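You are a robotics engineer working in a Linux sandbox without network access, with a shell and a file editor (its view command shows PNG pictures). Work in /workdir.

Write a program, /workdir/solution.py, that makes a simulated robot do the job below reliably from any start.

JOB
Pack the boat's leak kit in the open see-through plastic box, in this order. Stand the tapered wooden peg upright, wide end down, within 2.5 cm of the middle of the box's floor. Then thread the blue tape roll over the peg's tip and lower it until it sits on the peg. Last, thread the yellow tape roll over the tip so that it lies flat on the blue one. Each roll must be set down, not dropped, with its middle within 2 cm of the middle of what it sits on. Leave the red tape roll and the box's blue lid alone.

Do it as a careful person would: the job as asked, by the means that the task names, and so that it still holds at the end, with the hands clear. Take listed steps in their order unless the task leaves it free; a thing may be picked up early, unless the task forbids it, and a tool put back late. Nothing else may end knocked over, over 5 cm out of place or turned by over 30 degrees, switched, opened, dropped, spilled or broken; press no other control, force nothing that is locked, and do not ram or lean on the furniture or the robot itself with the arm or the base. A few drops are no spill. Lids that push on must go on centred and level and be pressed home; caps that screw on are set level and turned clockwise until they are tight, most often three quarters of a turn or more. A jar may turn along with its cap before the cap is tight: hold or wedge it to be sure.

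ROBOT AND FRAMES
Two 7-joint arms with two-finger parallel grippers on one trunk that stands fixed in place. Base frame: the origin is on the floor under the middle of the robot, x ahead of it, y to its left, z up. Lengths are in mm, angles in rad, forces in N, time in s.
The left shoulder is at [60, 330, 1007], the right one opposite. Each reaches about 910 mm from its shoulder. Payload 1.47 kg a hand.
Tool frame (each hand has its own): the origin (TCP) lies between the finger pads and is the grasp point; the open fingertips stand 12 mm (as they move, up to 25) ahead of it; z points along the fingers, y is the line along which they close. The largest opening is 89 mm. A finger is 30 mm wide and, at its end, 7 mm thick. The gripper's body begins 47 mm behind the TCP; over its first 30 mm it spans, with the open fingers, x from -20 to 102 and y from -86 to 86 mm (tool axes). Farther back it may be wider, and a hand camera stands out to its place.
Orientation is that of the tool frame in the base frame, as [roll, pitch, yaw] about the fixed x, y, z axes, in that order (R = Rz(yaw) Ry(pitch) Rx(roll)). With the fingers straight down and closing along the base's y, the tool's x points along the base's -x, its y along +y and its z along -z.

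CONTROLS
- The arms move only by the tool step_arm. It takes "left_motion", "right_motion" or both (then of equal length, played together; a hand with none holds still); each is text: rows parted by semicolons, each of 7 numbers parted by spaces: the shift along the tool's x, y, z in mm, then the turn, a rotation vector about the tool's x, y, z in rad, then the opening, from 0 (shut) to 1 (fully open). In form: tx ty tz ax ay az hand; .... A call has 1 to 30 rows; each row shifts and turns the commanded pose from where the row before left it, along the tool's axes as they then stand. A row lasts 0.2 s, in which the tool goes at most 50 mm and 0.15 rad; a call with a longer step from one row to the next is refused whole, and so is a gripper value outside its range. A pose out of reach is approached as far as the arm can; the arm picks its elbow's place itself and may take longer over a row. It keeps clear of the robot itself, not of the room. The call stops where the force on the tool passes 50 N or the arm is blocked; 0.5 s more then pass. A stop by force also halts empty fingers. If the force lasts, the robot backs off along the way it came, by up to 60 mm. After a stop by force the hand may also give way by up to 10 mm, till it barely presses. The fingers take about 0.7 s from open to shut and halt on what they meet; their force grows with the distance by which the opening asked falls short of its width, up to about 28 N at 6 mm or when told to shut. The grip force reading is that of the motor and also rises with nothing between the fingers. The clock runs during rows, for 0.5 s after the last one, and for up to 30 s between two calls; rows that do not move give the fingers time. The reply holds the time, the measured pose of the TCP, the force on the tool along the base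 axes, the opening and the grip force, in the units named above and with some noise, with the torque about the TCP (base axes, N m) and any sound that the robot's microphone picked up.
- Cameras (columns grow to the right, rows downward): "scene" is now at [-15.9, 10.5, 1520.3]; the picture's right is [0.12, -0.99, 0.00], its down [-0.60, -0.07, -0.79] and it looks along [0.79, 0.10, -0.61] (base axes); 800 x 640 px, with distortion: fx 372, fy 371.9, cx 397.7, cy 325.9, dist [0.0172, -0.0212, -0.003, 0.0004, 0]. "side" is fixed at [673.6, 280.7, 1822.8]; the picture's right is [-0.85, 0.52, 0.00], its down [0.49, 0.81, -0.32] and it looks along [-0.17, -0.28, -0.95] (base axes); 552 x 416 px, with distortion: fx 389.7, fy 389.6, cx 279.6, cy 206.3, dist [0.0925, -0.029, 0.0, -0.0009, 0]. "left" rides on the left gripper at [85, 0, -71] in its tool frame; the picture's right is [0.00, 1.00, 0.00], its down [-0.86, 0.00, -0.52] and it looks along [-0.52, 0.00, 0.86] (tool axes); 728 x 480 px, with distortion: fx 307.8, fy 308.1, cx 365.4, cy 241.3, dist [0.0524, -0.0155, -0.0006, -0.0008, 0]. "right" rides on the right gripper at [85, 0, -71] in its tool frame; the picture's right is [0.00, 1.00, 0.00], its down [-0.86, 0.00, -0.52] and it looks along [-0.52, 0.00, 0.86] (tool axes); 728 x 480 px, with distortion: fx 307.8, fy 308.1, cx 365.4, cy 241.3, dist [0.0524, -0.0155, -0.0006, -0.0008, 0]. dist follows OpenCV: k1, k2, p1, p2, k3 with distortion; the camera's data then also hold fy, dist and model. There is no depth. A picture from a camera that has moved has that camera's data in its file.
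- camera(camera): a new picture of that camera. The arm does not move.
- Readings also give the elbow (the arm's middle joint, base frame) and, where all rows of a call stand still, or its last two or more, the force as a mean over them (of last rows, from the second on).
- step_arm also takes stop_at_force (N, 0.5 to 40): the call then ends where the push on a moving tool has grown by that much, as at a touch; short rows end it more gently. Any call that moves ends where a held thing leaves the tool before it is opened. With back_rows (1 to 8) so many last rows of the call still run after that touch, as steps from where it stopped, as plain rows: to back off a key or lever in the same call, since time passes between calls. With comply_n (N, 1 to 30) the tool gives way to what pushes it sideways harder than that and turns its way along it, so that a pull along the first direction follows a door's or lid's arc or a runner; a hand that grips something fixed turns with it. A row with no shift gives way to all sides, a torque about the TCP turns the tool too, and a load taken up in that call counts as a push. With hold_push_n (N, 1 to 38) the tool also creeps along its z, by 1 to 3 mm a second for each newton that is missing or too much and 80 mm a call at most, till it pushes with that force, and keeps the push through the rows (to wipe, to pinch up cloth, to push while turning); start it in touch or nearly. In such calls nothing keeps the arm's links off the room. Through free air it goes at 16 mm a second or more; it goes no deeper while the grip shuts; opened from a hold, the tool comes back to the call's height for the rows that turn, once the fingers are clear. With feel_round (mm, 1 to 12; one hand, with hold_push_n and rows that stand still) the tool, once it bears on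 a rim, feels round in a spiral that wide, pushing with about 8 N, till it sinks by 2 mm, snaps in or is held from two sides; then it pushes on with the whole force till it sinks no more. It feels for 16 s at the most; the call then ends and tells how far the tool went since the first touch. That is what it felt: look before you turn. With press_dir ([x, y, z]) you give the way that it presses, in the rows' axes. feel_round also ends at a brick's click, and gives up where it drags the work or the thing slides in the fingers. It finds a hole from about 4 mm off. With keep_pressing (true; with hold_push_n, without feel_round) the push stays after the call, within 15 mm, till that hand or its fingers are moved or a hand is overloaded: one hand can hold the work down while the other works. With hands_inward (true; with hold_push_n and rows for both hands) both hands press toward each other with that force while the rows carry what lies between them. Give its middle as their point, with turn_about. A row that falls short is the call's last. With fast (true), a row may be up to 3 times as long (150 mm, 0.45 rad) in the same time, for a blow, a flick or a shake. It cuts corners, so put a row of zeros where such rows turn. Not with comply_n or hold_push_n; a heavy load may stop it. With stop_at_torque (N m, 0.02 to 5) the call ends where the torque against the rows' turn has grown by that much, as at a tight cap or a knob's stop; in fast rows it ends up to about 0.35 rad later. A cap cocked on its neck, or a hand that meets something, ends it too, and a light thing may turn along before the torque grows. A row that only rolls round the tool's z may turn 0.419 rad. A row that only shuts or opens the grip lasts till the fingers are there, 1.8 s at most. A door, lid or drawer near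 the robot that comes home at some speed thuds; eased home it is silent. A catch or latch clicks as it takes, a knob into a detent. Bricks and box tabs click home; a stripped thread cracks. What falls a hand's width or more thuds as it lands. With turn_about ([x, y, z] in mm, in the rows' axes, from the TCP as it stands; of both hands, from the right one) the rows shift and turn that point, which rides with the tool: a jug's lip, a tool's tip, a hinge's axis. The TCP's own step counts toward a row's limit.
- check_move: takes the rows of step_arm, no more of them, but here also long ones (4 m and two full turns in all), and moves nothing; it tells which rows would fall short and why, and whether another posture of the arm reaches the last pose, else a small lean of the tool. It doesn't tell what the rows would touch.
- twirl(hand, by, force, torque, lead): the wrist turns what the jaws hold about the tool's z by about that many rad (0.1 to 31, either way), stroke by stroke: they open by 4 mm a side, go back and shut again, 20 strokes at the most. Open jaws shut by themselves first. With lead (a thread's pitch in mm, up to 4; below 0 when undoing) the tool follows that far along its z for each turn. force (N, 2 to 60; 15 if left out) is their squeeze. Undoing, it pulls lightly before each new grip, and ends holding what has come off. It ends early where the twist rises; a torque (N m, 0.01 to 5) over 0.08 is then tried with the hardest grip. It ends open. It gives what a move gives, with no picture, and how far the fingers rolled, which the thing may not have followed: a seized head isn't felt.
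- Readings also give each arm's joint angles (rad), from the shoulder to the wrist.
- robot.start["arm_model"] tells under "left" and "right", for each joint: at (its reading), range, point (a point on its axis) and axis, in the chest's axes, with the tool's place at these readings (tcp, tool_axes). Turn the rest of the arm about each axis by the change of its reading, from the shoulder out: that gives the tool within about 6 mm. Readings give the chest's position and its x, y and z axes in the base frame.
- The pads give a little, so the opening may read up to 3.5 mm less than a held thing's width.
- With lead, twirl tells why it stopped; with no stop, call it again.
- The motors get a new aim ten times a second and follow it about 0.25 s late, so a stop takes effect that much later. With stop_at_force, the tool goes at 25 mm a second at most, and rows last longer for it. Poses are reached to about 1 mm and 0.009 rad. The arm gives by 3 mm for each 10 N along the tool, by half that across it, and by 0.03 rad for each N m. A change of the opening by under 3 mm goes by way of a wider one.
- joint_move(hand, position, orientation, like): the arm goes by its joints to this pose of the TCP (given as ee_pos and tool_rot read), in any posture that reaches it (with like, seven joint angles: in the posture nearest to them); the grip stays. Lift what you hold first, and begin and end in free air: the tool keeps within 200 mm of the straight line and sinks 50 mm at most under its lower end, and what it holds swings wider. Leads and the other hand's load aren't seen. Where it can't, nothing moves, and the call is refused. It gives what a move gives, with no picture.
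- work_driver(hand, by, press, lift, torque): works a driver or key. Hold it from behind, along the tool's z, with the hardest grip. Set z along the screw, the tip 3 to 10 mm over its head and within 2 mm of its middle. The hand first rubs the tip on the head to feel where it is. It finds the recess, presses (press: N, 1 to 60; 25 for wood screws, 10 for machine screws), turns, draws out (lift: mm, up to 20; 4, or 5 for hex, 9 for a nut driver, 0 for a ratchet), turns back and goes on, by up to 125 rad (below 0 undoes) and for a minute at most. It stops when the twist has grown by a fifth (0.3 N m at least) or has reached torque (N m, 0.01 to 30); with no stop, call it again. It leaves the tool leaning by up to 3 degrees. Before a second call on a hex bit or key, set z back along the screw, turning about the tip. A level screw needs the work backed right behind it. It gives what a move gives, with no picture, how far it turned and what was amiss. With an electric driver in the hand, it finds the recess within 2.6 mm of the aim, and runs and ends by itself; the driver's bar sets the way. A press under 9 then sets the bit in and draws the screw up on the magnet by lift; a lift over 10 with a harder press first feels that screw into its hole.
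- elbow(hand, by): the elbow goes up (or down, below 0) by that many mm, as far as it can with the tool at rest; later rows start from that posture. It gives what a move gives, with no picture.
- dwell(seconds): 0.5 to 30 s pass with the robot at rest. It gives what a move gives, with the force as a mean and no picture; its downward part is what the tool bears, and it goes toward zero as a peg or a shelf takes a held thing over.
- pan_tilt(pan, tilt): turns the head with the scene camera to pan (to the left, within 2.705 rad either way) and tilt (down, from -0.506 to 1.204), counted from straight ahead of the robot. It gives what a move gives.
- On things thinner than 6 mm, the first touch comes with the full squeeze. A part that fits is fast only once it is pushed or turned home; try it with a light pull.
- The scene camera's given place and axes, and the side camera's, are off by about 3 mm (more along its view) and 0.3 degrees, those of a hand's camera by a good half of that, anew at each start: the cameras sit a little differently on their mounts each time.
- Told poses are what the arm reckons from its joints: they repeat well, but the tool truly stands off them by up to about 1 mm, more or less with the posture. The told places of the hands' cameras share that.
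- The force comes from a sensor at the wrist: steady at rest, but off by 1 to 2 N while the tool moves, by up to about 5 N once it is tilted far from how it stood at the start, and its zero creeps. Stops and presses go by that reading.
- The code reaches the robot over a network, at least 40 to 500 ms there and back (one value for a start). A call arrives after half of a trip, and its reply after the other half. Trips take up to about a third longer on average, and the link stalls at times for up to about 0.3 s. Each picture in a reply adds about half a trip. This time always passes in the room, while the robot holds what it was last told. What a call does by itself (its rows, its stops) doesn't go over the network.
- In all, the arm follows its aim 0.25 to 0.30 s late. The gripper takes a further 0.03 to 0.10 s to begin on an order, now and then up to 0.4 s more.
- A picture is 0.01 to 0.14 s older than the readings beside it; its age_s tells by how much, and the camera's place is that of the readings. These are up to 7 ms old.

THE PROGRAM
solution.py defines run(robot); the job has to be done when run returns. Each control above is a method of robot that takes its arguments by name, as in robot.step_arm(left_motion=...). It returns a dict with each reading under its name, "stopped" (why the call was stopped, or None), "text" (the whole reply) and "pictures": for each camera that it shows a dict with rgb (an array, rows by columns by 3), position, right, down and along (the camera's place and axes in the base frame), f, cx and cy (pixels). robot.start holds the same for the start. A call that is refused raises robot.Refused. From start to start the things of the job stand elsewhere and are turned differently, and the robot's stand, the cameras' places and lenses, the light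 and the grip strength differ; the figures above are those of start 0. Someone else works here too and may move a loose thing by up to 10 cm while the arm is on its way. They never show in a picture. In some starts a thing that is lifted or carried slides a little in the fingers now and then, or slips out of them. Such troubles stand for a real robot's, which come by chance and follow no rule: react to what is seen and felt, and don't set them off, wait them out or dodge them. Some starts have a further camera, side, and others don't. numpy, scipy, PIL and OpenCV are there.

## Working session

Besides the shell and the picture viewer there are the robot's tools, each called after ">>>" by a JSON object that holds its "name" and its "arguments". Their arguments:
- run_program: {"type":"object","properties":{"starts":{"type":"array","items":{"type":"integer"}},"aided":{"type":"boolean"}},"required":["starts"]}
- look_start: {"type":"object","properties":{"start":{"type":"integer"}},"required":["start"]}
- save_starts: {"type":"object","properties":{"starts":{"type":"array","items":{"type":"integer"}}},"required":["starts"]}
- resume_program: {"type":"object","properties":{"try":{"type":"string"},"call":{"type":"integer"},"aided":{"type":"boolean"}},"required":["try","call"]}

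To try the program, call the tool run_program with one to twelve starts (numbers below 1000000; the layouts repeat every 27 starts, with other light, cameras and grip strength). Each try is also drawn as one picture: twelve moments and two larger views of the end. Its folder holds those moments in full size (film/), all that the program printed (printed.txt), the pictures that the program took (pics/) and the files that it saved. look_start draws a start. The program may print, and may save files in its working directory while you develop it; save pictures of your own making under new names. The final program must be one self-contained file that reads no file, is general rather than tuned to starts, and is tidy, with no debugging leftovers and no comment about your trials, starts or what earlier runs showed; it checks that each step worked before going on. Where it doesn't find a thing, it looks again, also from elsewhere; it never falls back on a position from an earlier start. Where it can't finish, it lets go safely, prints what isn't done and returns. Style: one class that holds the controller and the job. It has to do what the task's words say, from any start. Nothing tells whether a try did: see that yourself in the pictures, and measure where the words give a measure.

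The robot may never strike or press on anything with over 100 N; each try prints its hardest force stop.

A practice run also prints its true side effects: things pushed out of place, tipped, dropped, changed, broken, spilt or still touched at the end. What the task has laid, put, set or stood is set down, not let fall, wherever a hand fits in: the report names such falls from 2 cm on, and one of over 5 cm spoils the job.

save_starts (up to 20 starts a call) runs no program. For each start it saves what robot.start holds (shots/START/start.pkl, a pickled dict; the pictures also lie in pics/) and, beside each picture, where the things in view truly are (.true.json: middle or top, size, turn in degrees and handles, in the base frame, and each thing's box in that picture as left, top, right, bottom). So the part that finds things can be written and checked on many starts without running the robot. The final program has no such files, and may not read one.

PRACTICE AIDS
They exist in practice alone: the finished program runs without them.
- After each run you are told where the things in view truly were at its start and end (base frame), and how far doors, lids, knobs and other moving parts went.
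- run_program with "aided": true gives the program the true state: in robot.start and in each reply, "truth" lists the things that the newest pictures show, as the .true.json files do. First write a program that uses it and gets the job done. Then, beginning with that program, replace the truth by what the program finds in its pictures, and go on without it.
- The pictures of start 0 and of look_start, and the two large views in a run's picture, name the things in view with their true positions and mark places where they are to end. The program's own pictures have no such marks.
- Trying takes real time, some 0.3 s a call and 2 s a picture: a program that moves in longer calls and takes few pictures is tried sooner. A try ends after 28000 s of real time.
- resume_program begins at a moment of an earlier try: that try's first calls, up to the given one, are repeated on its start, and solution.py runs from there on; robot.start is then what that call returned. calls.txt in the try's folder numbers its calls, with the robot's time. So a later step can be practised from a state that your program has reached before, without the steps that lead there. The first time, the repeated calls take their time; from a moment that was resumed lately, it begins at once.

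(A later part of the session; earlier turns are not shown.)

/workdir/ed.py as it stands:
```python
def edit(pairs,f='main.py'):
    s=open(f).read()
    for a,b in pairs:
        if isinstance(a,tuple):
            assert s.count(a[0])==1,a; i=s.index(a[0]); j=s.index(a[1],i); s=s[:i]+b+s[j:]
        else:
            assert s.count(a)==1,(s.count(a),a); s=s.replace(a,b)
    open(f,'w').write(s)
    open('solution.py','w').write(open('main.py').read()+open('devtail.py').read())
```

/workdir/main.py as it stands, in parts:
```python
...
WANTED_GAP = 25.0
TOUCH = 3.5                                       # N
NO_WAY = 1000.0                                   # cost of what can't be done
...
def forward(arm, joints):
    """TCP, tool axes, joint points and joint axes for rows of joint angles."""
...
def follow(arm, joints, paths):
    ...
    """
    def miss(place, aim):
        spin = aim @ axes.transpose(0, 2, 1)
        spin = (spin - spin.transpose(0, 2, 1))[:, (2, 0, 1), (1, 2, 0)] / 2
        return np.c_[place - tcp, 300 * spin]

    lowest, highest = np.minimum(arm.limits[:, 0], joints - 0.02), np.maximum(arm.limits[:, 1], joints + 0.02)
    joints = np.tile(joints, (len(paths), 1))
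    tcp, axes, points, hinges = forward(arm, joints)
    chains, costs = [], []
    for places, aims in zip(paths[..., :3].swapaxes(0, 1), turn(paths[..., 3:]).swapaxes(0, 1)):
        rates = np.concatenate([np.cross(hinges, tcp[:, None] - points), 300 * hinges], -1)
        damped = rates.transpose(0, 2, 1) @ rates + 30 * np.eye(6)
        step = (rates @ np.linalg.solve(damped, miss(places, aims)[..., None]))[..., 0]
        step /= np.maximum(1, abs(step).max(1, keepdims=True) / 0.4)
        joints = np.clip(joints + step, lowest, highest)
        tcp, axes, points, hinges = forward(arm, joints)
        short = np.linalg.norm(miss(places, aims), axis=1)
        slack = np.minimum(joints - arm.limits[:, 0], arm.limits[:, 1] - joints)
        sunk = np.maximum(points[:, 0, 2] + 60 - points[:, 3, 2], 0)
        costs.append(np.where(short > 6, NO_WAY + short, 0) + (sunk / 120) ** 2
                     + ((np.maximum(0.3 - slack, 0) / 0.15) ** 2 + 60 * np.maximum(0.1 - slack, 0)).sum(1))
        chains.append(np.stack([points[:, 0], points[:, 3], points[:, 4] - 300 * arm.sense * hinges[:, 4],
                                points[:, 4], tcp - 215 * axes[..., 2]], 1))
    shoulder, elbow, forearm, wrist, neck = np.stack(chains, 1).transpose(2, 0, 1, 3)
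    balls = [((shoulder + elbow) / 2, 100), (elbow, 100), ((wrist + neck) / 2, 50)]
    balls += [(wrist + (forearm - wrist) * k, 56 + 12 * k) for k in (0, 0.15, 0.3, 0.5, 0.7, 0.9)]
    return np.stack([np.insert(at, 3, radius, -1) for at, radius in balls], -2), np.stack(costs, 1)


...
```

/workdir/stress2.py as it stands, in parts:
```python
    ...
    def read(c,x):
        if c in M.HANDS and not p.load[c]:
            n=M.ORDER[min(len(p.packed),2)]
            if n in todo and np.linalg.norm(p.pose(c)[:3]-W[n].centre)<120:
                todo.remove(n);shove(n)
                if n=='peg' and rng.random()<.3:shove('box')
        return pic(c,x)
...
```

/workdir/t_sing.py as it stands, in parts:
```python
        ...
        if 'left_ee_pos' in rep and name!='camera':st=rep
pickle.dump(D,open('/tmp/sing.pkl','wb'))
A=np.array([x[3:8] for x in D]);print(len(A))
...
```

```bash
cd /workdir && sed -n 860,1283p main.py
```

```text
            costs[usable] = (tightness(gaps.min(1)) + NO_WAY * blocked + strain[:, 14:].max(1)
                             + 0.3 * askew ** 2 + 30 * ends[:, 5] ** 2 + 200 * skimming ** 2)
        costs += np.minimum(((tilts[:, None] - BEST_TILT) / 0.45) ** 2, 3)
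        return costs.min(1), poses[np.arange(len(tilts)), costs.argmin(1)]

    def goal(self, name):
        if name == "peg":
            return self.resting(name, self.things["box"].centre)
        if name == "blue":
            return thing_at(name, self.things["peg"].centre + UP * (SEAT + ROLL.half - PEG.half))
        return thing_at(name, self.things["blue"].centre + UP * 2 * ROLL.half)

    def stopovers(self, name, headings):
        """Free places on the counter where a thing can be put down for a better hold."""
        others = [thing for thing in self.things.values() if thing.name != name]
        spots = grid((60, 85), np.arange(260, 660, 20), (10,))
        spots = np.r_[spots, grid((150, 200), (520, 560, 600), (10,))]
        room = np.minimum.reduce([thing_distance(spots, thing) for thing in others]
                                 + [plan_distance(spots, self.things["box"])]
                                 + [block_distance(spots + UP * 45, block) for block in FIXTURES])
        chosen = []
        for k in np.argsort(-room):
            if room[k] > 42 and all(np.linalg.norm(spots[k] - spot) > 65 for spot in chosen):
                chosen.append(spots[k])
        return [self.resting(name, spot, heading) for spot in chosen[:5] for heading in headings]

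    def plan(self, name):
        """The hand, its grasp and the stopover (None to go straight to the box) for a thing's next move.

        Gives None if no hand has room, coming from where it is.
        """
        def options(thing, hover=HOVER, snug=False):
            costs, poses = zip(*(self.holds(hand, thing, hover, snug=snug) for hand in HANDS))
            return np.array(costs) + SETBACK * self.setbacks[:, None], np.array(poses)

        def via(stopover):
            held = options(stopover)[0]
            return stopover, held + best(held) + 4

        def best(held):
            return min((held + later).min() for _, later in ways)

        thing = self.things[name]
        costs, grasps = options(thing)
        ways = [(None, options(self.goal(name), 0)[0])]
        if best(costs) > 5:
            ways += [via(stopover) for stopover in self.stopovers(name, [None])]
        if best(costs) >= NO_WAY and thing.axis[2] < 0.5:
            ways += [via(stopover) for stopover in self.stopovers(name, np.radians([90, 135, -135, -90]))]
        snug, hover = best(costs) >= NO_WAY, HOVER
        if snug:
            costs, grasps, hover = min(((*options(thing, hover, snug), hover) for hover in (HOVER, OUTWARD)),
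                                       key=lambda option: best(option[0]))
        if best(costs) >= NO_WAY:
            return None
        stopover, later = min(ways, key=lambda way: (costs + way[1]).min())
        side, tilt = np.unravel_index((costs + later).argmin(), costs.shape)
        return Record(hand=HANDS[side], grasp=grasps[side, tilt], hover=hover, snug=snug,
                      later=later[side], stopover=stopover)

    # ------------------------------------------------------------ moving

    def play(self, hand, poses, **options):
        """Send the poses as rows; gives why the robot stopped, or None."""
        for first in range(0, len(poses), 30):
            chain = np.r_[[self.pose(hand)], poses[first:first + 30]]
            axes = turn(chain[:, 3:])
            shifts = np.einsum("nij,ni->nj", axes[:-1], np.diff(chain[:, :3], axis=0))
            turns = Rotation.from_matrix(axes[:-1].transpose(0, 2, 1) @ axes[1:]).as_rotvec()
            rows = np.c_[shifts, turns, np.full(len(shifts), self.opening[hand] / 89)]
            text = "; ".join(" ".join(f"{value:.4f}" for value in row) for row in rows)
            try:
                self.state = self.robot.step_arm(**{hand + "_motion": text}, **options)
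            except self.robot.Refused as refusal:
                raise RuntimeError(f"a move was refused: {refusal}") from refusal
            self.check_load(hand)
            if self.state["stopped"]:
                return self.state["stopped"]
        return None

    def check_load(self, hand):
        load = self.load[hand]
        if load and self.state["stopped"]:
            self.state = dict(self.robot.dwell(seconds=0.5), stopped=self.state["stopped"])
        if load and self.state[hand + "_opening"] < 1.4 * ROUND[load.name].top:
            self.load[hand] = None
            raise RuntimeError(f"the {load.name} slipped out of the fingers")

    def move(self, hand, corners, pace=30.0):
        """Go through the corners in free air, slowing at each; back off if the arm doesn't get there."""
        here = self.pose(hand)
        poses = [here]
        for corner in corners:
            leg = corner - here
            rows = max(np.linalg.norm(leg[:3]) / pace, abs(leg[3:]).sum() / 0.11)
            shares = np.ones(int(np.ceil(rows)) + 1)
            shares[[0, -1]] = 0.5
            poses += list(here + leg * (np.cumsum(shares) / shares.sum())[:, None])
            here = corner
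        stopped = self.play(hand, poses[1:])
        if stopped or np.linalg.norm(self.pose(hand)[:3] - here[:3]) > 8:
            reached = apart(self.pose(hand), poses).argmin()
            self.play(hand, poses[max(reached - 4, 0):max(reached, 1)][::-1])
            raise RuntimeError(f"the {hand} arm did not get there ({stopped})")

    def travel_to_any(self, hand, goals):
        """Go to the first of these poses to which there is a clear way; tells whether there was one."""
        for goal in goals:
            corners = self.route(hand, goal)
            if corners is not None:
                self.move(hand, corners, 28.0 if self.load[hand] else 40.0)
                return True
        return False

    def travel(self, hand, *goals):
        if not self.travel_to_any(hand, goals):
            raise RuntimeError(f"the {hand} arm has no clear way")

    def feel(self, hand, goal, pace, force=TOUCH):
        """Go straight toward a pose; tells whether a touch ended the move."""
        here = self.pose(hand)
        rows = max(np.linalg.norm(goal[:3] - here[:3]) / pace, abs(goal[3:] - here[3:]).sum() / 0.05, 1)
        return bool(self.play(hand, np.linspace(here, goal, int(np.ceil(rows)) + 1)[1:], stop_at_force=force))

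    def set_fingers(self, hand, opening):
        self.opening[hand] = opening
        self.play(hand, [self.pose(hand)] * 3)

    def choose_parks(self):
        """Resting poses, camera forward, clear of the room and of the head's view of the counter."""
        head = (self.robot.start["pictures"]["scene"]["position"] - self.origin) @ self.axes
        lines = np.linspace(head, grid((0, 250), np.arange(0, 701, 100), (0,)), 25).reshape(-1, 3)
        for hand, outward in zip(HANDS, (1, -1)):
            arm = self.arms[hand]
            headings = outward * np.radians(np.arange(-20, 111, 10))
            poses = np.array([[*arm.points[0] + 320 * level(h) + 130 * UP, h, 0, 0] for h in headings])
            links, strain = self.postures(hand, poses)
            balls = np.concatenate([carried(hand_balls(89)[1], poses), links], 1)
            view = (np.linalg.norm(balls[:, :, None, :3] - lines, axis=-1) - balls[..., 3:]).min((1, 2))
            room = self.gaps(hand, poses, links, 89)
            costs = 5 * tightness(room - 35) + np.maximum(15 - view, 0) / 10 + strain + outward * headings
            self.parks[hand] = poses[np.argsort(costs)[:8:2]]

    def park(self, hand):
        if apart(self.pose(hand), self.parks[hand]).min() > 20:
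            backed_off = np.array([-120, self.pose(hand)[1], 220, 0, 0.4, 0])
            if not self.travel_to_any(hand, self.parks[hand]) and self.travel_to_any(hand, [backed_off]):
                self.travel_to_any(hand, self.parks[hand])

    # ------------------------------------------------------------ the job

    def choose(self, name):
        """A plan for a thing; the arms come in another posture if they start from their parks."""
        plan = self.plan(name)
        if not plan:
            for hand in HANDS:
                self.park(hand)
            plan = self.plan(name)
        if not plan:
            raise RuntimeError(f"no hand has room to take the {name} to the box")
        self.acting = plan.hand
        return plan

    def reach_for(self, name):
        """Bring a hand to hover before a thing, following it if it has moved; gives the plan."""
        plan = self.choose(name)
        for _ in range(6):
            hand, before = plan.hand, self.things[name]
            self.park(HANDS[hand == "left"])
            self.opening[hand] = ROUND[name].opening - SNUG * plan.snug
            self.travel(hand, backed(plan.grasp, plan.hover))
            if name not in self.notice(self.look(hand)):
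                del self.things[name]
                raise RuntimeError(f"the {name} is no longer where it was")
            thing = self.things[name]
            costs, grasps = self.holds(hand, thing, plan.hover, snug=plan.snug)
            costs += plan.later + abs(grasps[:, 3:] - plan.grasp[3:]).sum(1)
            if costs.min() >= NO_WAY or np.linalg.norm(thing.centre - before.centre) > 25:
                plan = self.choose(name)
                continue
            plan.grasp = grasps[costs.argmin()]
            if apart(self.pose(hand), backed(plan.grasp, plan.hover)) < 15:
                return plan
        raise RuntimeError(f"the {name} does not stay put")

    def edge_over(self, hand, offset, name):
        """Shift open fingers a little along the thing between them, if there is room; tells whether they did."""
        pose = shifted(self.pose(hand), offset)
        room = self.gaps(hand, pose[None], self.postures(hand, pose[None])[0], self.opening[hand], [name])[0]
        slight = np.linalg.norm(offset) < 18 and abs(offset @ turn(pose[3:])[:, 1]) < 8
        return slight and room > LEAST_GAP and not self.feel(hand, pose, 3.0, 6.0)

    def pick(self, plan, name):
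        def give_up(reason):
            self.move(hand, [backed(grasp, plan.hover)], 15.0)
            raise RuntimeError(reason)

        hand, grasp = plan.hand, plan.grasp
        shape, opening = ROUND[name], self.opening[hand]
        if self.feel(hand, backed(grasp, 0.7 * plan.hover), 5.0, 6.0) or self.feel(hand, grasp, 4.0, 6.0):
            give_up(f"the fingers met something on the way to the {name}")
        view = self.look(hand)
        thing = fit(view, self.things[name], trust=0.005)
        offset = thing.centre - self.things[name].centre
        if thing.match < 0 or (np.linalg.norm(offset) > 6 and not self.edge_over(hand, offset, name)):
            give_up(f"the {name} is not between the fingers")
        if shape.hole:
            self.gauge_camera(hand, view, thing)
        self.set_fingers(hand, 0.0)
        if abs(self.state[hand + "_opening"] - shape.width) > 9:
            self.set_fingers(hand, opening)
            give_up(f"the fingers missed the {name}")
        self.hold(hand, thing)
        self.taken[hand] = shifted(self.pose(hand), UP * self.rise(self.things.pop(name))), self.pose(hand)
        self.move(hand, self.taken[hand][:1], 10.0)

    def placing(self, hand, place):
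        costs, poses = self.holds(hand, place, 0, self.load[hand])
        if costs[0] >= NO_WAY:
            raise RuntimeError(f"the hand has no room to set the {place.name} down")
        return poses[0]

    def aimed(self, hand, place, pose):
        """The pose nearest to this one that has the load at that place; planned anew if the load has tipped."""
        load, axes = self.load[hand], turn(pose[3:])
        righting = Rotation.align_vectors(place.axis, axes @ load.axis)[0]
        if righting.magnitude() > 0.06:
            return self.placing(hand, place)
        axes = righting.as_matrix() @ axes
        return self.as_pose(hand, place.centre - axes @ load.centre, axes)

    def lower(self, hand, pose):
        """Lower the load till it bears; gives how far above the pose that was."""
        if not self.feel(hand, shifted(pose, UP * 7), 2.5):
            if not self.feel(hand, shifted(pose, -UP * 16), 0.8):
                raise RuntimeError(f"nothing took the {self.load[hand].name} over")
        return self.pose(hand)[2] - pose[2]

    def let_go(self, hand, rise):
        thing = self.things[self.load[hand].name] = self.held(hand)
        self.load[hand] = None
        self.set_fingers(hand, ROUND[thing.name].opening)
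        self.move(hand, [shifted(self.pose(hand), UP * rise)], 12.0)

    def set_down(self, hand, pose):
        self.lower(hand, pose)
        thing = self.held(hand)
        thing.centre[2] += self.floor_at(thing.centre) - rims(thing)[..., 2].min()
        self.hold(hand, thing)
        self.let_go(hand, 4.0)
        self.move(hand, [backed(pose, HOVER)], 15.0)

    def put_aside(self, hand, place):
        pose = self.placing(hand, place)
        self.travel(hand, shifted(pose, UP * (LIFT + 8)))
        self.see_load(hand, self.look(hand))
        pose = self.aimed(hand, place, pose)
        self.travel(hand, shifted(pose, UP * LIFT))
        self.set_down(hand, pose)

    def viewpoints(self, hand, place):
        """Poses near the load's place from which the camera sees past it to the stack, the roomiest first."""
        pose = shifted(self.placing(hand, place), UP * (self.rise(place) + 5))
        short = np.clip(68 - 110 * (BEST_TILT - pose[4]), 0, 80) if self.packed else 0.0
        swings = np.array([0, 0.2, -0.2, 0.4, -0.4])
        poses = np.array([pose + (*level(pose[3] + swing) * -short, swing, 0, 0) for swing in swings])
        links, strain = self.postures(hand, poses)
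        room = self.gaps(hand, poses, links, ROUND[place.name].width, load=self.load[hand])
        return poses[np.argsort(tightness(room) + strain + 3 * abs(swings))]

    def approach_box(self, hand, name):
        """Carry the load to just before its place, from where the camera measures the box and the stack."""
        self.notice(self.look("scene"), ["box"])
        for _ in range(4):
            place = self.goal(name)
            self.travel(hand, *self.viewpoints(hand, place))
            view = self.look(hand)
            self.see_load(hand, view)
            if "box" not in self.notice(view, ["box"]):
                raise RuntimeError("the box is no longer where it was")
            if self.packed and not self.see_stack(view, self.packed):
                raise RuntimeError(f"the {self.packed[-1]} is no longer where it was")
            if self.packed == ["peg"] and self.off_centre() > CENTRED:
                raise RuntimeError("the peg is no longer in the middle")
            if np.linalg.norm(self.goal(name).centre - place.centre) < 20:
                return
        raise RuntimeError("the box does not stay put")

    def line_up(self, hand, place, pose, rise):
        """Hold the load right over its place; gives the pose that sets it down."""
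        for _ in range(4):
            view = self.look(hand)
            self.see_load(hand, view)
            box = fit(view, self.things["box"], trust=0.002)
            if box.match < 0.2 or np.linalg.norm(box.centre - self.things["box"].centre) > 12:
                raise RuntimeError("the box has moved")
            pose = self.aimed(hand, place, pose)
            if abs(pose - self.pose(hand)) @ (1, 1, 0, 0, 20, 20) < 3:
                break
            self.travel(hand, shifted(pose, UP * rise))
        return pose

    def put_in_box(self, hand, name):
        """Lower the load into its place; where it catches on the way, lift it and try a little to a side."""
        self.approach_box(hand, name)
        place = self.goal(name)
        pose, rise = self.placing(hand, place), self.rise(place)
        self.travel(hand, shifted(pose, UP * rise))
        for nudge in NUDGES:
            pose = self.line_up(hand, thing_at(name, place.centre + nudge), pose, rise)
            self.feel(hand, shifted(pose, UP * (rise - 6)), 3.0)
            high = self.lower(hand, pose)
            if high < 14:
                self.let_go(hand, rise - high)
                return
            self.move(hand, [shifted(self.pose(hand), UP * (rise - high))], 10.0)
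        raise RuntimeError(f"the {name} catches {high:.0f} mm above its place")

    def look_into_box(self):
        """A close, slanting view of the box from the nearer hand."""
        for _ in range(2):
            if "box" not in self.things:
                self.survey(["box"])
            box = self.things["box"]
            hands = sorted(HANDS, key=lambda hand: plan_distance(self.pose(hand)[:3], box))
            for hand, back, height in [(hand, *spot) for spot in ((70, 150), (130, 210)) for hand in hands]:
                self.park(HANDS[hand == "left"])
                if self.peer(hand, box.centre[0] - back, box.centre[1], 0.0, height):
                    view = self.look(hand)
                    if self.notice(view, ["box"]):
                        return view
            del self.things["box"]
        raise RuntimeError("no hand can look into the box")

    def inspect(self, hand, name):
        """Count what has just been set down as packed if it is seen in its place."""
        names, view = self.packed + [name], self.look(hand)
        self.notice(view, ["box"])
        if not (self.see_stack(view, names) or self.see_stack(self.look_into_box(), names)):
            del self.things[name]
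            raise RuntimeError(f"the {name} is not seen in its place")
        if name == "peg" and self.off_centre() > CENTRED:
            raise RuntimeError("the peg does not stand in the middle")
        self.packed = names

    def review(self):
        """Count the packed things as loose again unless the peg still stands where it should."""
        view = self.look_into_box()
        stands = self.see_stack(view, self.packed) or self.see_tip(view, self.things["peg"].centre)
        if not stands or (self.packed == ["peg"] and self.off_centre() > CENTRED):
            while self.packed:
                del self.things[self.packed.pop()]
        self.notice(view)

    def take_step(self, in_doubt):
        """Move the next thing to the box or to a stopover; after any trouble, have a good look first."""
        if in_doubt and self.packed:
            self.review()
        name = ORDER[len(self.packed)]
        if in_doubt or name not in self.things or "box" not in self.things:
            self.survey([name] + ["box"] * ("box" not in self.things))
        plan = self.reach_for(name)
        self.pick(plan, name)
        if plan.stopover:
            self.put_aside(plan.hand, plan.stopover)
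            self.park(plan.hand)
        else:
            self.put_in_box(plan.hand, name)
            self.inspect(plan.hand, name)
            self.setbacks[:] = 0

    def put_back(self, hand):
        """Put the load on a free spot, or else where it was taken."""
        places = self.stopovers(self.load[hand].name, [None])
        costs = [self.holds(hand, place, HOVER, self.load[hand])[0][0] for place in places]
        if min(costs, default=NO_WAY) < NO_WAY:
            self.put_aside(hand, places[np.argmin(costs)])
        else:
            self.travel(hand, self.taken[hand][0])
            self.set_down(hand, self.taken[hand][1])

    def empty_hands(self):
        """Put down whatever a hand still holds; with no way to a good spot, on what lies right below it."""
        for hand in [hand for hand in HANDS if self.load[hand]]:
            self.setbacks[HANDS.index(hand)] += 1
            try:
                self.put_back(hand)
            except RuntimeError:
                if self.load[hand] is None or self.held(hand).centre[0] < ROLL.foot:
                    raise
                self.lower(hand, shifted(self.pose(hand), -UP * rims(self.held(hand))[..., 2].min()))
                self.let_go(hand, HOVER)

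    def run(self):
        try:
            self.get_bearings()
            failures = 0
            for _ in range(24):
                try:
                    self.empty_hands()
                    self.take_step(in_doubt=failures > 0)
                    failures = 0
                except RuntimeError as trouble:
                    print("Trying again:", trouble)
                    self.setbacks[HANDS.index(self.acting)] += 1
                    failures += 1
                if failures > 6 or len(self.packed) == len(ORDER):
                    break
        except (RuntimeError, LookupError) as trouble:
            print("Stopping:", trouble)
        try:
            self.empty_hands()
            for hand in HANDS:
                self.park(hand)
        except RuntimeError as trouble:
            print("Could not clear the hands:", trouble)
        astray = self.packed and "box" in self.things and self.off_centre() > 25
        for name in ORDER:
            if name not in self.packed or (name == "peg" and astray):
                print("Not done:", STEPS[name])


def run(robot):
    Packer(robot).run()
```

```bash
cd /workdir && cat fake.py && cat stress2.py && cat devtail.py && cat data.py | head -60
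```

```text
import pickle,time,sys,copy,numpy as np,main as M
from scipy.spatial.transform import Rotation as Rot
from truthk import *
np.set_printoptions(precision=2,suppress=True,linewidth=200)
class Fake:
    class Refused(Exception):pass
    def __init__(s,seed,world=None):
        s.start=pickle.load(open(f'shots/{seed}/start.pkl','rb'));s.st={k:copy.copy(v) for k,v in s.start.items() if k!='pictures'};s.seed=seed;s.t=0;s.calls=0;s.pics=0
    def reply(s): s.calls+=1;s.st['stopped']=None;return dict(s.st)
    def pan_tilt(s,**k):return s.reply()
    def joint_move(s,hand,position,orientation,like):s.st[hand+'_joint angles']=like;s.log.append('swing');return s.reply()
    def dwell(s,**k):return s.reply()
    def step_arm(s,stop_at_force=None,**k):
        (key,text),=k.items();h=key.split('_')[0];p=s.p;arm=p.arms[h]
        rows=np.array([[float(v) for v in r.split()] for r in text.split(';')])
        assert len(rows)<=30 and np.linalg.norm(rows[:,:3],axis=1).max()<=50 and np.linalg.norm(rows[:,3:6],axis=1).max()<=.15,rows
        pos=np.array(s.st[h+'_ee_pos']);R=Rot.from_euler('xyz',s.st[h+'_tool_rot']).as_matrix();q=np.array(s.st[h+'_joint angles'])[None];stop=None
        for r in rows:
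            s.t+=max(.2,np.linalg.norm(r[:3])/25 if stop_at_force else 0)
            pos=pos+R@r[:3];R=R@Rot.from_rotvec(r[3:6]).as_matrix()
            pk=(pos-p.origin)@p.axes;Rk=p.axes.T@R
            for _ in range(4):
                tcp,ax,pts,hg=M.forward(arm,q)
                J=np.concatenate([np.cross(hg,tcp[:,None]-pts),300*hg],-1)[0]
                e=np.r_[pk-tcp[0],300*Rot.from_matrix(Rk@ax[0].T).as_rotvec()]
                q=np.clip(q+J@np.linalg.solve(J.T@J+30*np.eye(6),e*(.5 if _<2 else 1)),*np.array(s.start['arm_model'][h]['range']).T)
            if np.linalg.norm(e)>20:print('   SHORT',e)
            if s.held.get(h):
                l=s.held[h];w=s.world[l.name];w.centre=pk+Rk@l.centre;w.axis=Rk@l.axis
                if stop_at_force:
                    z=p.goal(l.name).centre[2] if M.plan_distance(w.centre,s.world['box'])<0 else p.resting(l.name,w.centre,None if abs(w.axis[2])>.5 else 0).centre[2]
                    if w.centre[2]<z:stop='touch';break
        s.t+=.5
        if np.linalg.norm(e)>20:
            tcp,ax,_,_=M.forward(arm,q);pos=p.origin+p.axes@tcp[0];R=p.axes@ax[0];print('   joints',q[0].round(2))
        op=rows[-1,6]*89
        if op<1:
            if not s.held.get(h):
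                for n in M.ORDER:
                    w=s.world[n]
                    if np.linalg.norm(w.centre-pk)<35: s.held[h]=M.thing_at(n,(w.centre-pk)@Rk,w.axis@Rk);s.log.append(f'{h[0].upper()} pick {n} h{np.degrees(p.pose(h)[3]):.0f} t{np.degrees(p.pose(h)[4]):.0f}');break
            if s.held.get(h):op=M.ROUND[s.held[h].name].width
        elif s.held.get(h):
            s.log.append(f'put {s.world[s.held[h].name].centre.round()} h{np.degrees(p.pose(h)[3]):.0f} t{np.degrees(p.pose(h)[4]):.0f};');s.held[h]=None
        s.st.update({h+'_ee_pos':list(pos),h+'_tool_rot':list(Rot.from_matrix(R).as_euler('xyz')),h+'_joint angles':list(q[0]),h+'_opening':op})
        return dict(s.reply(),stopped=stop)
def seen(w):
    t=M.thing_at(w.name,w.centre,w.axis);t.match=t.purity=.9;t.area=1000;return t
class P(M.Packer):
    def find_kitchen(s): s.axes,s.origin=frame(s.robot.seed);s.read_arms()
    def match_corner(s,*a):pass
    def picture(s,c):pass
    def read_picture(s,c,p): s.robot.pics+=1;return M.Record(close=c in M.HANDS,world=s.robot.world)
    def detect(s,view,name): return seen(s.robot.world[name])
M.rate=lambda view,t:M.Record(**vars(M.thing_at(t.name,t.centre,t.axis)),match=0,shown=1,purity=0)
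P.sight_gap=lambda *a:50;P.see_tip=lambda *a:True;P.gauge_camera=lambda *a:None
M.fit=lambda view,guess,**k:seen(view.world[guess.name])
def trial(seed,change=None):
    r=Fake(seed);p=P(r);r.p=p;l=layout(seed);r.held={};r.log=[]
    r.world={n:p.resting(n,l[n]) for n in M.ROUND}
    r.world['box']=p.resting('box',l['box'],l['box'][2]);r.world['lid']=p.resting('lid',l['lid'],np.pi/2)
    if change:change(r.world,p)
    t=time.process_time();p.run()
    print(seed,'OK' if len(p.packed)==3 else 'FAIL',f'cpu {time.process_time()-t:.0f} sim {r.t:.0f} calls {r.calls} pics {r.pics}',' '.join(r.log),flush=True)
    return p
if __name__=='__main__':
    for s in map(int,sys.argv[1:]) if len(sys.argv)>1 else range(27): trial(s)
"""real layouts + frame error + noise + things moved while the arm is on its way"""
from dbg import *
from stress import free
import io,contextlib
def run(k):
    rng=np.random.default_rng(k);seed=k%40
    r=Fake(seed);p=P(r);r.p=p;l=layout(seed);r.held={};r.log=[]
    err=np.r_[rng.normal(0,2.5,2)]
    r.world=W={n:p.resting(n,np.array(l[n][:2])+err) for n in M.ROUND}
    W['box']=p.resting('box',np.array(l['box'][:2])+err,l['box'][2]+rng.normal(0,.03));W['lid']=p.resting('lid',l['lid'],np.pi/2)
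    todo={n for n in M.ORDER if rng.random()<.45};note=[]
    def shove(name):
        for _ in range(200):
            c=W[name].centre+M.level(rng.uniform(0,7))*rng.uniform(30,100)
            t=M.thing_at(name,c,W[name].axis)
            if free(p,W,t):W[name]=t;note.append(f'{name}->{c.round()}');return
    pic=p.read_picture
    def read(c,x):
        if c in M.HANDS and not p.load[c]:
            n=M.ORDER[min(len(p.packed),2)]
            if n in todo and np.linalg.norm(p.pose(c)[:3]-W[n].centre)<120:
                todo.remove(n);shove(n)
                if n=='peg' and rng.random()<.3:shove('box')
        return pic(c,x)
    p.read_picture=read
    out=io.StringIO();t=time.process_time()
    with contextlib.redirect_stdout(out):
        try:p.run()
        except Exception:
            import traceback;print('CRASH',traceback.format_exc())
    o=out.getvalue();open(f'/tmp/s2/{k}.txt','w').write(o+' '.join(r.log)+'\n'+' '.join(note))
    msgs=sorted({x[14:] for x in o.splitlines() if x.startswith('Trying')}|{x[:30] for x in o.splitlines() if x.startswith(('CRASH','Stopp','Could'))})
    print(k,'lay',seed%27,'OK' if len(p.packed)==3 else 'FAIL',f'cpu {time.process_time()-t:.0f} picks',sum('pick' in x for x in r.log),'retries',o.count('Trying'),'short',o.count('SHORT'),note if msgs else '',msgs or '',flush=True)
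    return p
if __name__=='__main__':
    for k in map(int,sys.argv[1:]):run(k)


# ======================= development wrapper (logging only)
import pickle, time, traceback
np.set_printoptions(precision=2, suppress=True, linewidth=220)
import builtins
TRACE = []
def print(*a):
    line = " ".join(map(str, a)); TRACE.append(line)
    if line.startswith(("Trying", "Stopping", "Not done", "Traceback")) and line not in TRACE[:-1]: builtins.print(line[:1500 if line.startswith("Trace") else 120])
class Proxy:
    def __init__(s, robot):
        s.r = robot; s.start = robot.start; s.Refused = robot.Refused; s.log = [("start", {}, robot.start)]; s.p = None
    def __getattr__(s, name):
        def call(**k):
            rep = getattr(s.r, name)(**k); s.log.append((name, k, rep)); n = len(s.log) - 1
            if name == "camera":
                print(f"  #{n} camera {k['camera']}")
                s.log[-1][1]["memory"] = pickle.dumps((s.p.state if s.p.state is not s.start else None, s.p.origin, s.p.axes, s.p.opening, s.p.load, s.p.things, s.p.packed))
            elif name == "step_arm":
                h = [x for x in k if x.endswith("_motion")][0].split("_")[0]; old = s.p.state; s.p.state = rep
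                po = s.p.pose(h); s.p.state = old
                print(f"  #{n} t{rep['t']:.0f} {h[0]} {k[h+'_motion'].count(';')+1}r {po[:3].round(1)} {np.degrees(po[3:]).round()} F{rep[h+'_ft_force']} op{rep[h+'_opening']} g{rep[h+'_grip_force']} {k.get('stop_at_force') or ''} {(rep['stopped'] or '')[:70]} {rep.get('sound') or rep.get('sounds') or ''}")
            return rep
        return call
def show(x):
    if isinstance(x, Record) and hasattr(x, "centre"): return f"<{x.name} {x.centre.round(1)} {x.axis.round(2)} m{getattr(x,'match',0):.2f} p{getattr(x,'purity',0):.2f}>"
    if isinstance(x, Record) and hasattr(x, "grasp"): return f"<plan {x.hand} {x.grasp} {show(x.stopover)}>"
    if isinstance(x, Record) or len(str(x)) > 300 or "..." in str(x): return "<>"
    return str(x).replace("\n", "")
def traced(name):
    f = getattr(Packer, name)
    def g(s, *a, **k):
        t = time.process_time(); r = f(s, *a, **k)
        extra = show(s.held(a[0])) + show(s.load[a[0]]) if name == "hold" else f"{s.origin} {s.axes[1,0]:.4f}" if name[:5] == "match" else show(s.things[s.packed[-1]]) if name in ("see_stack", "inspect") and s.packed else ""
        print(f"{name}({', '.join(show(x) for x in a)}) -> {show(r)} {extra} [{time.process_time()-t:.1f}s]"); return r
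    setattr(Packer, name, g)
for n in ("match_kitchen", "match_corner", "detect", "hold", "see_stack", "plan", "route", "lower", "inspect", "placing"):
    if hasattr(Packer, n): traced(n)
def run(robot):
    r = Proxy(robot); r.p = p = Packer(r)
    try: p.run()
    except Exception: TRACE.append(traceback.format_exc()); builtins.print("CRASH", traceback.format_exc()[-150:])
    print("frame", p.origin, p.axes[:, 0])
    open("trace.txt", "w").write("\n".join(TRACE))
    pickle.dump(r.log, open("log.pkl", "wb"))
from rl import *
from truthk import *
def true_things(rep,s,p,prev):
    """true things in the program's frame; rolls are told apart by continuity"""
    out={}
    for t in rep.get('truth',[]):
        if 'centre' not in t:continue
        c=(np.array(t['centre'])-p.origin)@p.axes
        if t['name']=='softwood bung':n='peg'
        elif t['name']=='food box':n='box'
        elif t['name']=='lid':n='lid'
        elif t['name'].startswith('insul'):
            n=[k for k in('blue','yellow','red') if k not in out];red=np.linalg.norm(c-(65,598,9))<15
            rolls=[u for u in rep['truth'] if u['name'].startswith('insul') and np.linalg.norm((np.array(u['centre'])-p.origin)@p.axes-(65,598,9))>=15]
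            if red:n='red'
            elif len(rolls)==2:n=n[0]
            else:
                held=[l.name for l in p.load.values() if l and l.name!='peg'];n=held[0] if held else min(('blue','yellow'),key=lambda k:np.linalg.norm(prev[k]-c))
        else:continue
        out[n]=M.thing_at(n,c+(0,0,.5*(n=='peg')),M.level(np.radians(t['yaw']))@p.axes if n in M.OBLONG else M.UP);out[n].tilt=t['tilt'];prev[n]=c
    return out
def frames(pattern='runs/*',first=5):
    for d in sorted(glob.glob(pattern)):
        if int(d[5:8])<first or not glob.glob(d+'/log.pkl'):continue
        s=int(d.split('start')[1]);L=pickle.load(open(d+'/log.pkl','rb'));prev=layout(s)
        for n in cams(L)[:32]:
            if 'truth' not in L[n][2]:continue
            p,v=restore(L,n);yield d[5:],n,L,p,v,true_things(L[n][2],s,p,prev)
def mask(v,t):
    m=np.zeros(v.rgb.shape[:2],np.uint8);r=M.rims(t)
    if ((r-v.position)@v.axes[:,2]).min()<10:return m
    r=np.clip(M.project(v,r),-3000,3000).astype(np.float32);cv2.fillConvexPoly(m,cv2.convexHull(r[:2].reshape(-1,2)).round().astype(np.int32),1)
    if len(r)>2:cv2.fillConvexPoly(m,r[3].round().astype(np.int32),2)
    return m
if __name__=='__main__':
    rng=np.random.default_rng(0);D=[]
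    for d,n,L,p,v,T in frames():
        im=cv2.GaussianBlur(v.rgb.astype(np.float32),(0,0),.9);ms={k:mask(v,t) for k,t in T.items()};hid=v.votes['box']==0
        anym=cv2.dilate(np.max([m for m in ms.values()]+[hid.astype(np.uint8)],0),np.ones((13,13)))>0
        ys,xs=np.nonzero(~anym);k=rng.choice(len(ys),6000);px=np.c_[xs[k],ys[k]];g=M.on_plane(v,px,0)
        ok=(g[:,0]>5)&(g[:,0]<420)&(g[:,1]>5)&(g[:,1]<900);line=np.linspace(v.position,g,40);ok&=np.min([M.block_distance(line,B).min(0) for B in M.FIXTURES],0)>0
        D.append((d,n,v.close,'bg',im[px[ok,1],px[ok,0]],g[ok]))
        for k,m in ms.items():
            m=(m==1)&~(hid&(k!="box"))
            for o in ms:
                if o!=k and o!='box':m&=ms[o]==0
            m=cv2.erode(m.astype(np.uint8),np.ones((7,7)))>0
            if m.sum()>20:D.append((d,n,v.close,k,im[m][rng.choice(m.sum(),300)],None))
    pickle.dump(D,open('pix.pkl','wb'))
```

```bash
cd /workdir && python - <<'E'
from ed import edit
edit([
("""        return np.c_[place - tcp, 300 * spin]

""","""        return np.c_[place - tcp, 300 * spin]

    def gearing():
        rates = np.concatenate([np.cross(hinges, tcp[:, None] - points), 300 * hinges], -1)
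        return rates, rates.transpose(0, 2, 1) @ rates

"""),
("""    tcp, axes, points, hinges = forward(arm, joints)
    chains, costs = [], []
""","""    tcp, axes, points, hinges = forward(arm, joints)
    rates, square = gearing()
    chains, costs = [], []
"""),
("""        rates = np.concatenate([np.cross(hinges, tcp[:, None] - points), 300 * hinges], -1)
        damped = rates.transpose(0, 2, 1) @ rates + 30 * np.eye(6)
        step = (rates @ np.linalg.solve(damped, miss(places, aims)[..., None]))[..., 0]
""","""        step = (rates @ np.linalg.solve(square + 30 * np.eye(6), miss(places, aims)[..., None]))[..., 0]
"""),
("""        short = np.linalg.norm(miss(places, aims), axis=1)
""","""        rates, square = gearing()
        short = np.linalg.norm(miss(places, aims), axis=1)
        locked = np.maximum(NIMBLE - np.sqrt(abs(np.linalg.eigvalsh(square)[:, 0])), 0)
"""),
("+ (sunk / 120) ** 2\n","+ (sunk / 120) ** 2 + (locked / 4) ** 2\n"),
("TOUCH = 3.5 ","NIMBLE = 25.0                                     # mm per rad; well below it the arm is singular and strays\nTOUCH = 3.5 "),
])
s=open('fake.py').read()
s=s.replace("        s.t+=.5\n","        s.t+=.5\n        s.sig=getattr(s,'sig',[])+[(np.linalg.svd(J,compute_uv=False)[-1],pk[2])]\n")
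s=s.replace("calls {r.calls} pics {r.pics}'","calls {r.calls} pics {r.pics} sigma {min(r.sig)[0]:.0f}@{min(r.sig)[1]:.0f}'")
open('fake.py','w').write(s)
s=open('stress2.py').read()
s=s.replace("'short',o.count('SHORT'),","'short',o.count('SHORT'),f'sigma {min(r.sig)[0]:.0f}@{min(r.sig)[1]:.0f}',")
open('stress2.py','w').write(s)
E
cp main_v13.py solution.py
mkdir -p /tmp/old && cp *.py /tmp/old/ && cp main_v13.py /tmp/old/main.py && ln -sfn /workdir/shots /tmp/old/shots && ln -sfn /workdir/runs /tmp/old/runs
export OMP_NUM_THREADS=1
(cd /tmp/old && python fake.py > /tmp/f_old.txt 2>&1) &
python fake.py > /tmp/f_new.txt 2>&1; wait
paste <(grep -E "^[0-9]+ (OK|FAIL)" /tmp/f_old.txt | awk '{n=gsub(/pick/,"pick"); print $1,$2,"cpu",$4,"sim",$6,$12,"picks",n}') <(grep -E "^[0-9]+ (OK|FAIL)" /tmp/f_new.txt | awk '{n=gsub(/pick/,"pick"); print "|",$2,"cpu",$4,"sim",$6,$12,"picks",n}'); grep -vE "^[0-9]+ (OK|FAIL)" /tmp/f_new.txt | head
```

```text
0 OK cpu 18 sim 124 9@89 picks 4	| OK cpu 19 sim 125 33@57 picks 4
1 OK cpu 17 sim 127 22@78 picks 4	| OK cpu 18 sim 129 22@78 picks 4
2 OK cpu 8 sim 99 58@49 picks 3	| OK cpu 9 sim 99 37@89 picks 3
3 OK cpu 15 sim 121 17@49 picks 4	| OK cpu 15 sim 120 26@36 picks 4
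4 OK cpu 17 sim 128 20@78 picks 4	| OK cpu 20 sim 129 20@78 picks 4
5 OK cpu 14 sim 121 15@49 picks 4	| OK cpu 17 sim 127 30@57 picks 4
6 OK cpu 14 sim 132 21@29 picks 4	| OK cpu 15 sim 128 34@29 picks 4
7 OK cpu 8 sim 95 31@66 picks 3	| OK cpu 9 sim 95 31@66 picks 3
8 OK cpu 12 sim 106 74@63 picks 3	| OK cpu 13 sim 106 74@63 picks 3
9 OK cpu 14 sim 122 22@78 picks 4	| OK cpu 16 sim 123 22@78 picks 4
10 OK cpu 28 sim 204 13@73 picks 6	| OK cpu 24 sim 163 25@36 picks 5
11 OK cpu 16 sim 120 23@57 picks 4	| OK cpu 17 sim 120 26@49 picks 4
12 OK cpu 15 sim 125 13@33 picks 4	| OK cpu 16 sim 124 23@29 picks 4
13 OK cpu 17 sim 132 16@29 picks 4	| OK cpu 19 sim 134 28@78 picks 4
14 OK cpu 15 sim 126 7@49 picks 4	| OK cpu 16 sim 126 32@29 picks 4
15 OK cpu 22 sim 163 14@49 picks 5	| OK cpu 25 sim 166 45@57 picks 5
16 OK cpu 13 sim 124 18@78 picks 4	| OK cpu 14 sim 123 28@29 picks 4
17 OK cpu 18 sim 121 23@78 picks 4	| OK cpu 22 sim 125 34@78 picks 4
18 OK cpu 14 sim 120 12@29 picks 4	| OK cpu 16 sim 120 26@89 picks 4
19 OK cpu 9 sim 99 11@127 picks 3	| OK cpu 10 sim 99 24@127 picks 3
20 OK cpu 15 sim 124 19@57 picks 4	| OK cpu 16 sim 126 25@78 picks 4
21 OK cpu 14 sim 130 18@61 picks 4	| OK cpu 15 sim 131 39@61 picks 4
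22 OK cpu 8 sim 97 24@88 picks 3	| OK cpu 9 sim 97 24@88 picks 3
23 OK cpu 12 sim 121 21@49 picks 4	| OK cpu 15 sim 124 32@89 picks 4
24 OK cpu 14 sim 123 14@29 picks 4	| OK cpu 15 sim 123 25@78 picks 4
25 OK cpu 10 sim 100 34@67 picks 3	| OK cpu 11 sim 103 28@122 picks 3
26 OK cpu 17 sim 141 23@78 picks 4	| OK cpu 18 sim 137 34@78 picks 4
```

```bash
cd /workdir && cp main.py main_v14.py && cat main.py devtail.py > solution.py && mkdir -p /tmp/s2 && export OMP_NUM_THREADS=1 && (nohup python stress2.py $(seq 0 79) > /tmp/s_a.txt 2>&1 &) ; sleep 1; echo started
```

```text
started
```

>>> {"name": "run_program", "arguments": {"starts": [5414,5401,5422], "aided": true}}

```text
start 5414: the program ran to its end; ended at 180 s after 89 calls; force stops 0; side effects: none; picture: runs/022_start5414/film.png
truly, at the start (base frame, mm): softwood bung middle [688.0, 15.0, 947.0], turned 128.0 degrees; blue box top [645.0, -140.0, 914.0], turned -90.0 degrees; insulating tape roll middle [722.0, 374.0, 919.0], turned -17.0 degrees; insulating tape roll middle [654.0, 124.0, 919.0], turned -1.0 degrees; insulating tape roll middle [630.0, 350.0, 919.0], turned -90.0 degrees; upper basket key middle [736.0, -65.0, 1180.0], slid to -0.0 (shut 0.0, open 3.0); food box middle [645.0, -140.0, 944.0], turned -90.0 degrees; lower basket key middle [736.0, -65.0, 1070.0], slid to -0.0 (shut 0.0, open 3.0); air fryer heat dial middle [724.0, -65.0, 985.0], turned to 140.0 degrees (shut 0.0, open 210.0)
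truly, at the end (base frame, mm): softwood bung middle [641.0, -140.0, 951.0], turned 88.0 degrees; blue box top [645.0, -140.0, 914.0], turned -90.0 degrees; insulating tape roll middle [641.0, -140.0, 961.0], turned -113.0 degrees; insulating tape roll middle [641.0, -139.0, 979.0], turned 9.0 degrees; insulating tape roll middle [630.0, 350.0, 919.0], turned -90.0 degrees; food box middle [645.0, -140.0, 944.0], turned -90.0 degrees; microwave door middle [658.0, -494.0, 1222.0], turned to 0.0 degrees (shut 0.0, open 100.0); upper basket key middle [736.0, -65.0, 1180.0], slid to -0.0 (shut 0.0, open 3.0); lower basket key middle [736.0, -65.0, 1070.0], slid to -0.0 (shut 0.0, open 3.0); air fryer heat dial middle [724.0, -65.0, 985.0], turned to 140.0 degrees (shut 0.0, open 210.0); lid middle [700.0, 530.0, 915.0], turned -90.0 degrees; mug cupboard door middle [594.0, -550.0, 874.0], turned to 0.0 degrees (shut 0.0, open 100.0)
truly, parts that move: upper basket key slides from 0 (shut) to 3 (open) mm: -0 at the start, -0 to -0 on the way, -0 at the end; lower basket key slides from 0 (shut) to 3 (open) mm: -0 at the start, -0 to -0 on the way, -0 at the end; air fryer heat dial turns from 0 (shut) to 210 (open) degrees: 140 at the start, 140 to 140 on the way, 140 at the end; microwave door turns from 0 (shut) to 100 (open) degrees: 0 at the start, 0 to 0 on the way, 0 at the end; mug cupboard door turns from 0 (shut) to 100 (open) degrees: 0 at the start, 0 to 0 on the way, 0 at the end; upper air fryer drawer slides from 0 (shut) to 220 (open) mm: 0 at the start, 0 to 0 on the way, 0 at the end; lower air fryer drawer slides from 0 (shut) to 220 (open) mm: 0 at the start, 0 to 0 on the way, 0 at the end; dry goods drawer slides from 0 (shut) to 450 (open) mm: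 0 at the start, 0 to 0 on the way, 0 at the end

start 5401: the program ran to its end; ended at 171 s after 83 calls; force stops 0; side effects: none; picture: runs/022_start5401/film.png
truly, at the start (base frame, mm): softwood bung middle [691.0, -45.0, 947.0], turned -64.0 degrees; blue box top [695.0, -190.0, 914.0], turned -90.0 degrees; insulating tape roll middle [657.0, 181.0, 919.0], turned 178.0 degrees; insulating tape roll middle [802.0, 261.0, 919.0], turned 28.0 degrees; upper basket key middle [786.0, -115.0, 1180.0], slid to -0.0 (shut 0.0, open 3.0); food box middle [695.0, -190.0, 944.0], turned -90.0 degrees; insulating tape roll middle [680.0, 300.0, 919.0], turned -90.0 degrees; lower basket key middle [786.0, -115.0, 1070.0], slid to -0.0 (shut 0.0, open 3.0)
truly, at the end (base frame, mm): softwood bung middle [699.0, -189.0, 951.0], turned -154.0 degrees; blue box top [695.0, -190.0, 914.0], turned -90.0 degrees; insulating tape roll middle [699.0, -189.0, 961.0], turned 139.0 degrees; insulating tape roll middle [699.0, -189.0, 979.0], turned -2.0 degrees; insulating tape roll middle [680.0, 300.0, 919.0], turned -90.0 degrees; food box middle [695.0, -190.0, 944.0], turned -90.0 degrees; microwave door middle [708.0, -544.0, 1222.0], turned to 0.0 degrees (shut 0.0, open 100.0); upper basket key middle [786.0, -115.0, 1180.0], slid to -0.0 (shut 0.0, open 3.0); lower basket key middle [786.0, -115.0, 1070.0], slid to -0.0 (shut 0.0, open 3.0)
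truly, parts that move: upper basket key slides from 0 (shut) to 3 (open) mm: -0 at the start, -0 to -0 on the way, -0 at the end; lower basket key slides from 0 (shut) to 3 (open) mm: -0 at the start, -0 to -0 on the way, -0 at the end; microwave door turns from 0 (shut) to 100 (open) degrees: 0 at the start, 0 to 0 on the way, 0 at the end; air fryer heat dial turns from 0 (shut) to 210 (open) degrees: 140 at the start, 140 to 140 on the way, 140 at the end; upper air fryer drawer slides from 0 (shut) to 220 (open) mm: 0 at the start, 0 to 0 on the way, 0 at the end; lower air fryer drawer slides from 0 (shut) to 220 (open) mm: 0 at the start, 0 to 0 on the way, 0 at the end; mug cupboard door turns from 0 (shut) to 100 (open) degrees: 0 at the start, 0 to 0 on the way, 0 at the end; dry goods drawer slides from 0 (shut) to 450 (open) mm: 0 at the start, 0 to 0 on the way, 0 at the end

start 5422: the program ran to its end; ended at 128 s after 67 calls; force stops 0; side effects: none; picture: runs/022_start5422/film.png
truly, at the start (base frame, mm): softwood bung middle [577.0, -37.0, 947.0], turned 18.0 degrees; blue box top [595.0, -190.0, 914.0], turned -90.0 degrees; insulating tape roll middle [600.0, 105.0, 919.0], turned 41.0 degrees; insulating tape roll middle [654.0, 299.0, 919.0], turned -3.0 degrees; upper basket key middle [686.0, -115.0, 1180.0], slid to -0.0 (shut 0.0, open 3.0); food box middle [595.0, -190.0, 944.0], turned -90.0 degrees; lower basket key middle [686.0, -115.0, 1070.0], slid to -0.0 (shut 0.0, open 3.0); insulating tape roll middle [580.0, 300.0, 919.0], turned -90.0 degrees; air fryer heat dial middle [674.0, -115.0, 985.0], turned to 140.0 degrees (shut 0.0, open 210.0); upper air fryer drawer middle [760.0, 22.0, 1179.0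], slid to 0.0 (shut 0.0, open 220.0); lower air fryer drawer middle [760.0, 22.0, 995.0], slid to 0.0 (shut 0.0, open 220.0)
truly, at the end (base frame, mm): softwood bung middle [593.0, -187.0, 951.0], turned 28.0 degrees; blue box top [595.0, -190.0, 914.0], turned -90.0 degrees; insulating tape roll middle [593.0, -187.0, 961.0], turned 30.0 degrees; insulating tape roll middle [593.0, -187.0, 979.0], turned -33.0 degrees; insulating tape roll middle [580.0, 300.0, 919.0], turned -90.0 degrees; food box middle [595.0, -190.0, 944.0], turned -90.0 degrees; upper basket key middle [686.0, -115.0, 1180.0], slid to -0.0 (shut 0.0, open 3.0); lower basket key middle [686.0, -115.0, 1070.0], slid to -0.0 (shut 0.0, open 3.0); air fryer heat dial middle [674.0, -115.0, 985.0], turned to 140.0 degrees (shut 0.0, open 210.0); lid middle [650.0, 480.0, 915.0], turned -90.0 degrees; microwave door middle [608.0, -544.0, 1222.0], turned to 0.0 degrees (shut 0.0, open 100.0)
truly, parts that move: upper basket key slides from 0 (shut) to 3 (open) mm: -0 at the start, -0 to -0 on the way, -0 at the end; lower basket key slides from 0 (shut) to 3 (open) mm: -0 at the start, -0 to -0 on the way, -0 at the end; air fryer heat dial turns from 0 (shut) to 210 (open) degrees: 140 at the start, 140 to 140 on the way, 140 at the end; upper air fryer drawer slides from 0 (shut) to 220 (open) mm: 0 at the start, 0 to 0 on the way, 0 at the end; lower air fryer drawer slides from 0 (shut) to 220 (open) mm: 0 at the start, 0 to 0 on the way, 0 at the end; microwave door turns from 0 (shut) to 100 (open) degrees: 0 at the start, 0 to 0 on the way, 0 at the end; dry goods drawer slides from 0 (shut) to 450 (open) mm: 0 at the start, 0 to 0 on the way, 0 at the end
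```

```bash
cd /workdir && sed "s#runs/0\*#runs/022*#; s#/tmp/sing.pkl#/tmp/sing22.pkl#" t_sing.py > /tmp/t_sing22.py && OMP_NUM_THREADS=1 PYTHONPATH=. python /tmp/t_sing22.py; cp main.py solution.py; awk 'length>120' solution.py | wc -l; grep -c "^class " solution.py; grep -nE "open\(|pickle|truth" solution.py; wc -l /tmp/s_a.txt; grep -v " OK " /tmp/s_a.txt | cut -c1-250
```

```text
0
1
18 /tmp/s_a.txt
Traceback (most recent call last):
  File "/tmp/t_sing22.py", line 1, in <module>
    from data import *
  File "/workdir/data.py", line 1, in <module>
    from rl import *
  File "/workdir/rl.py", line 1, in <module>
    import pickle,glob,numpy as np,cv2,main as M
ModuleNotFoundError: No module named 'cv2'
```

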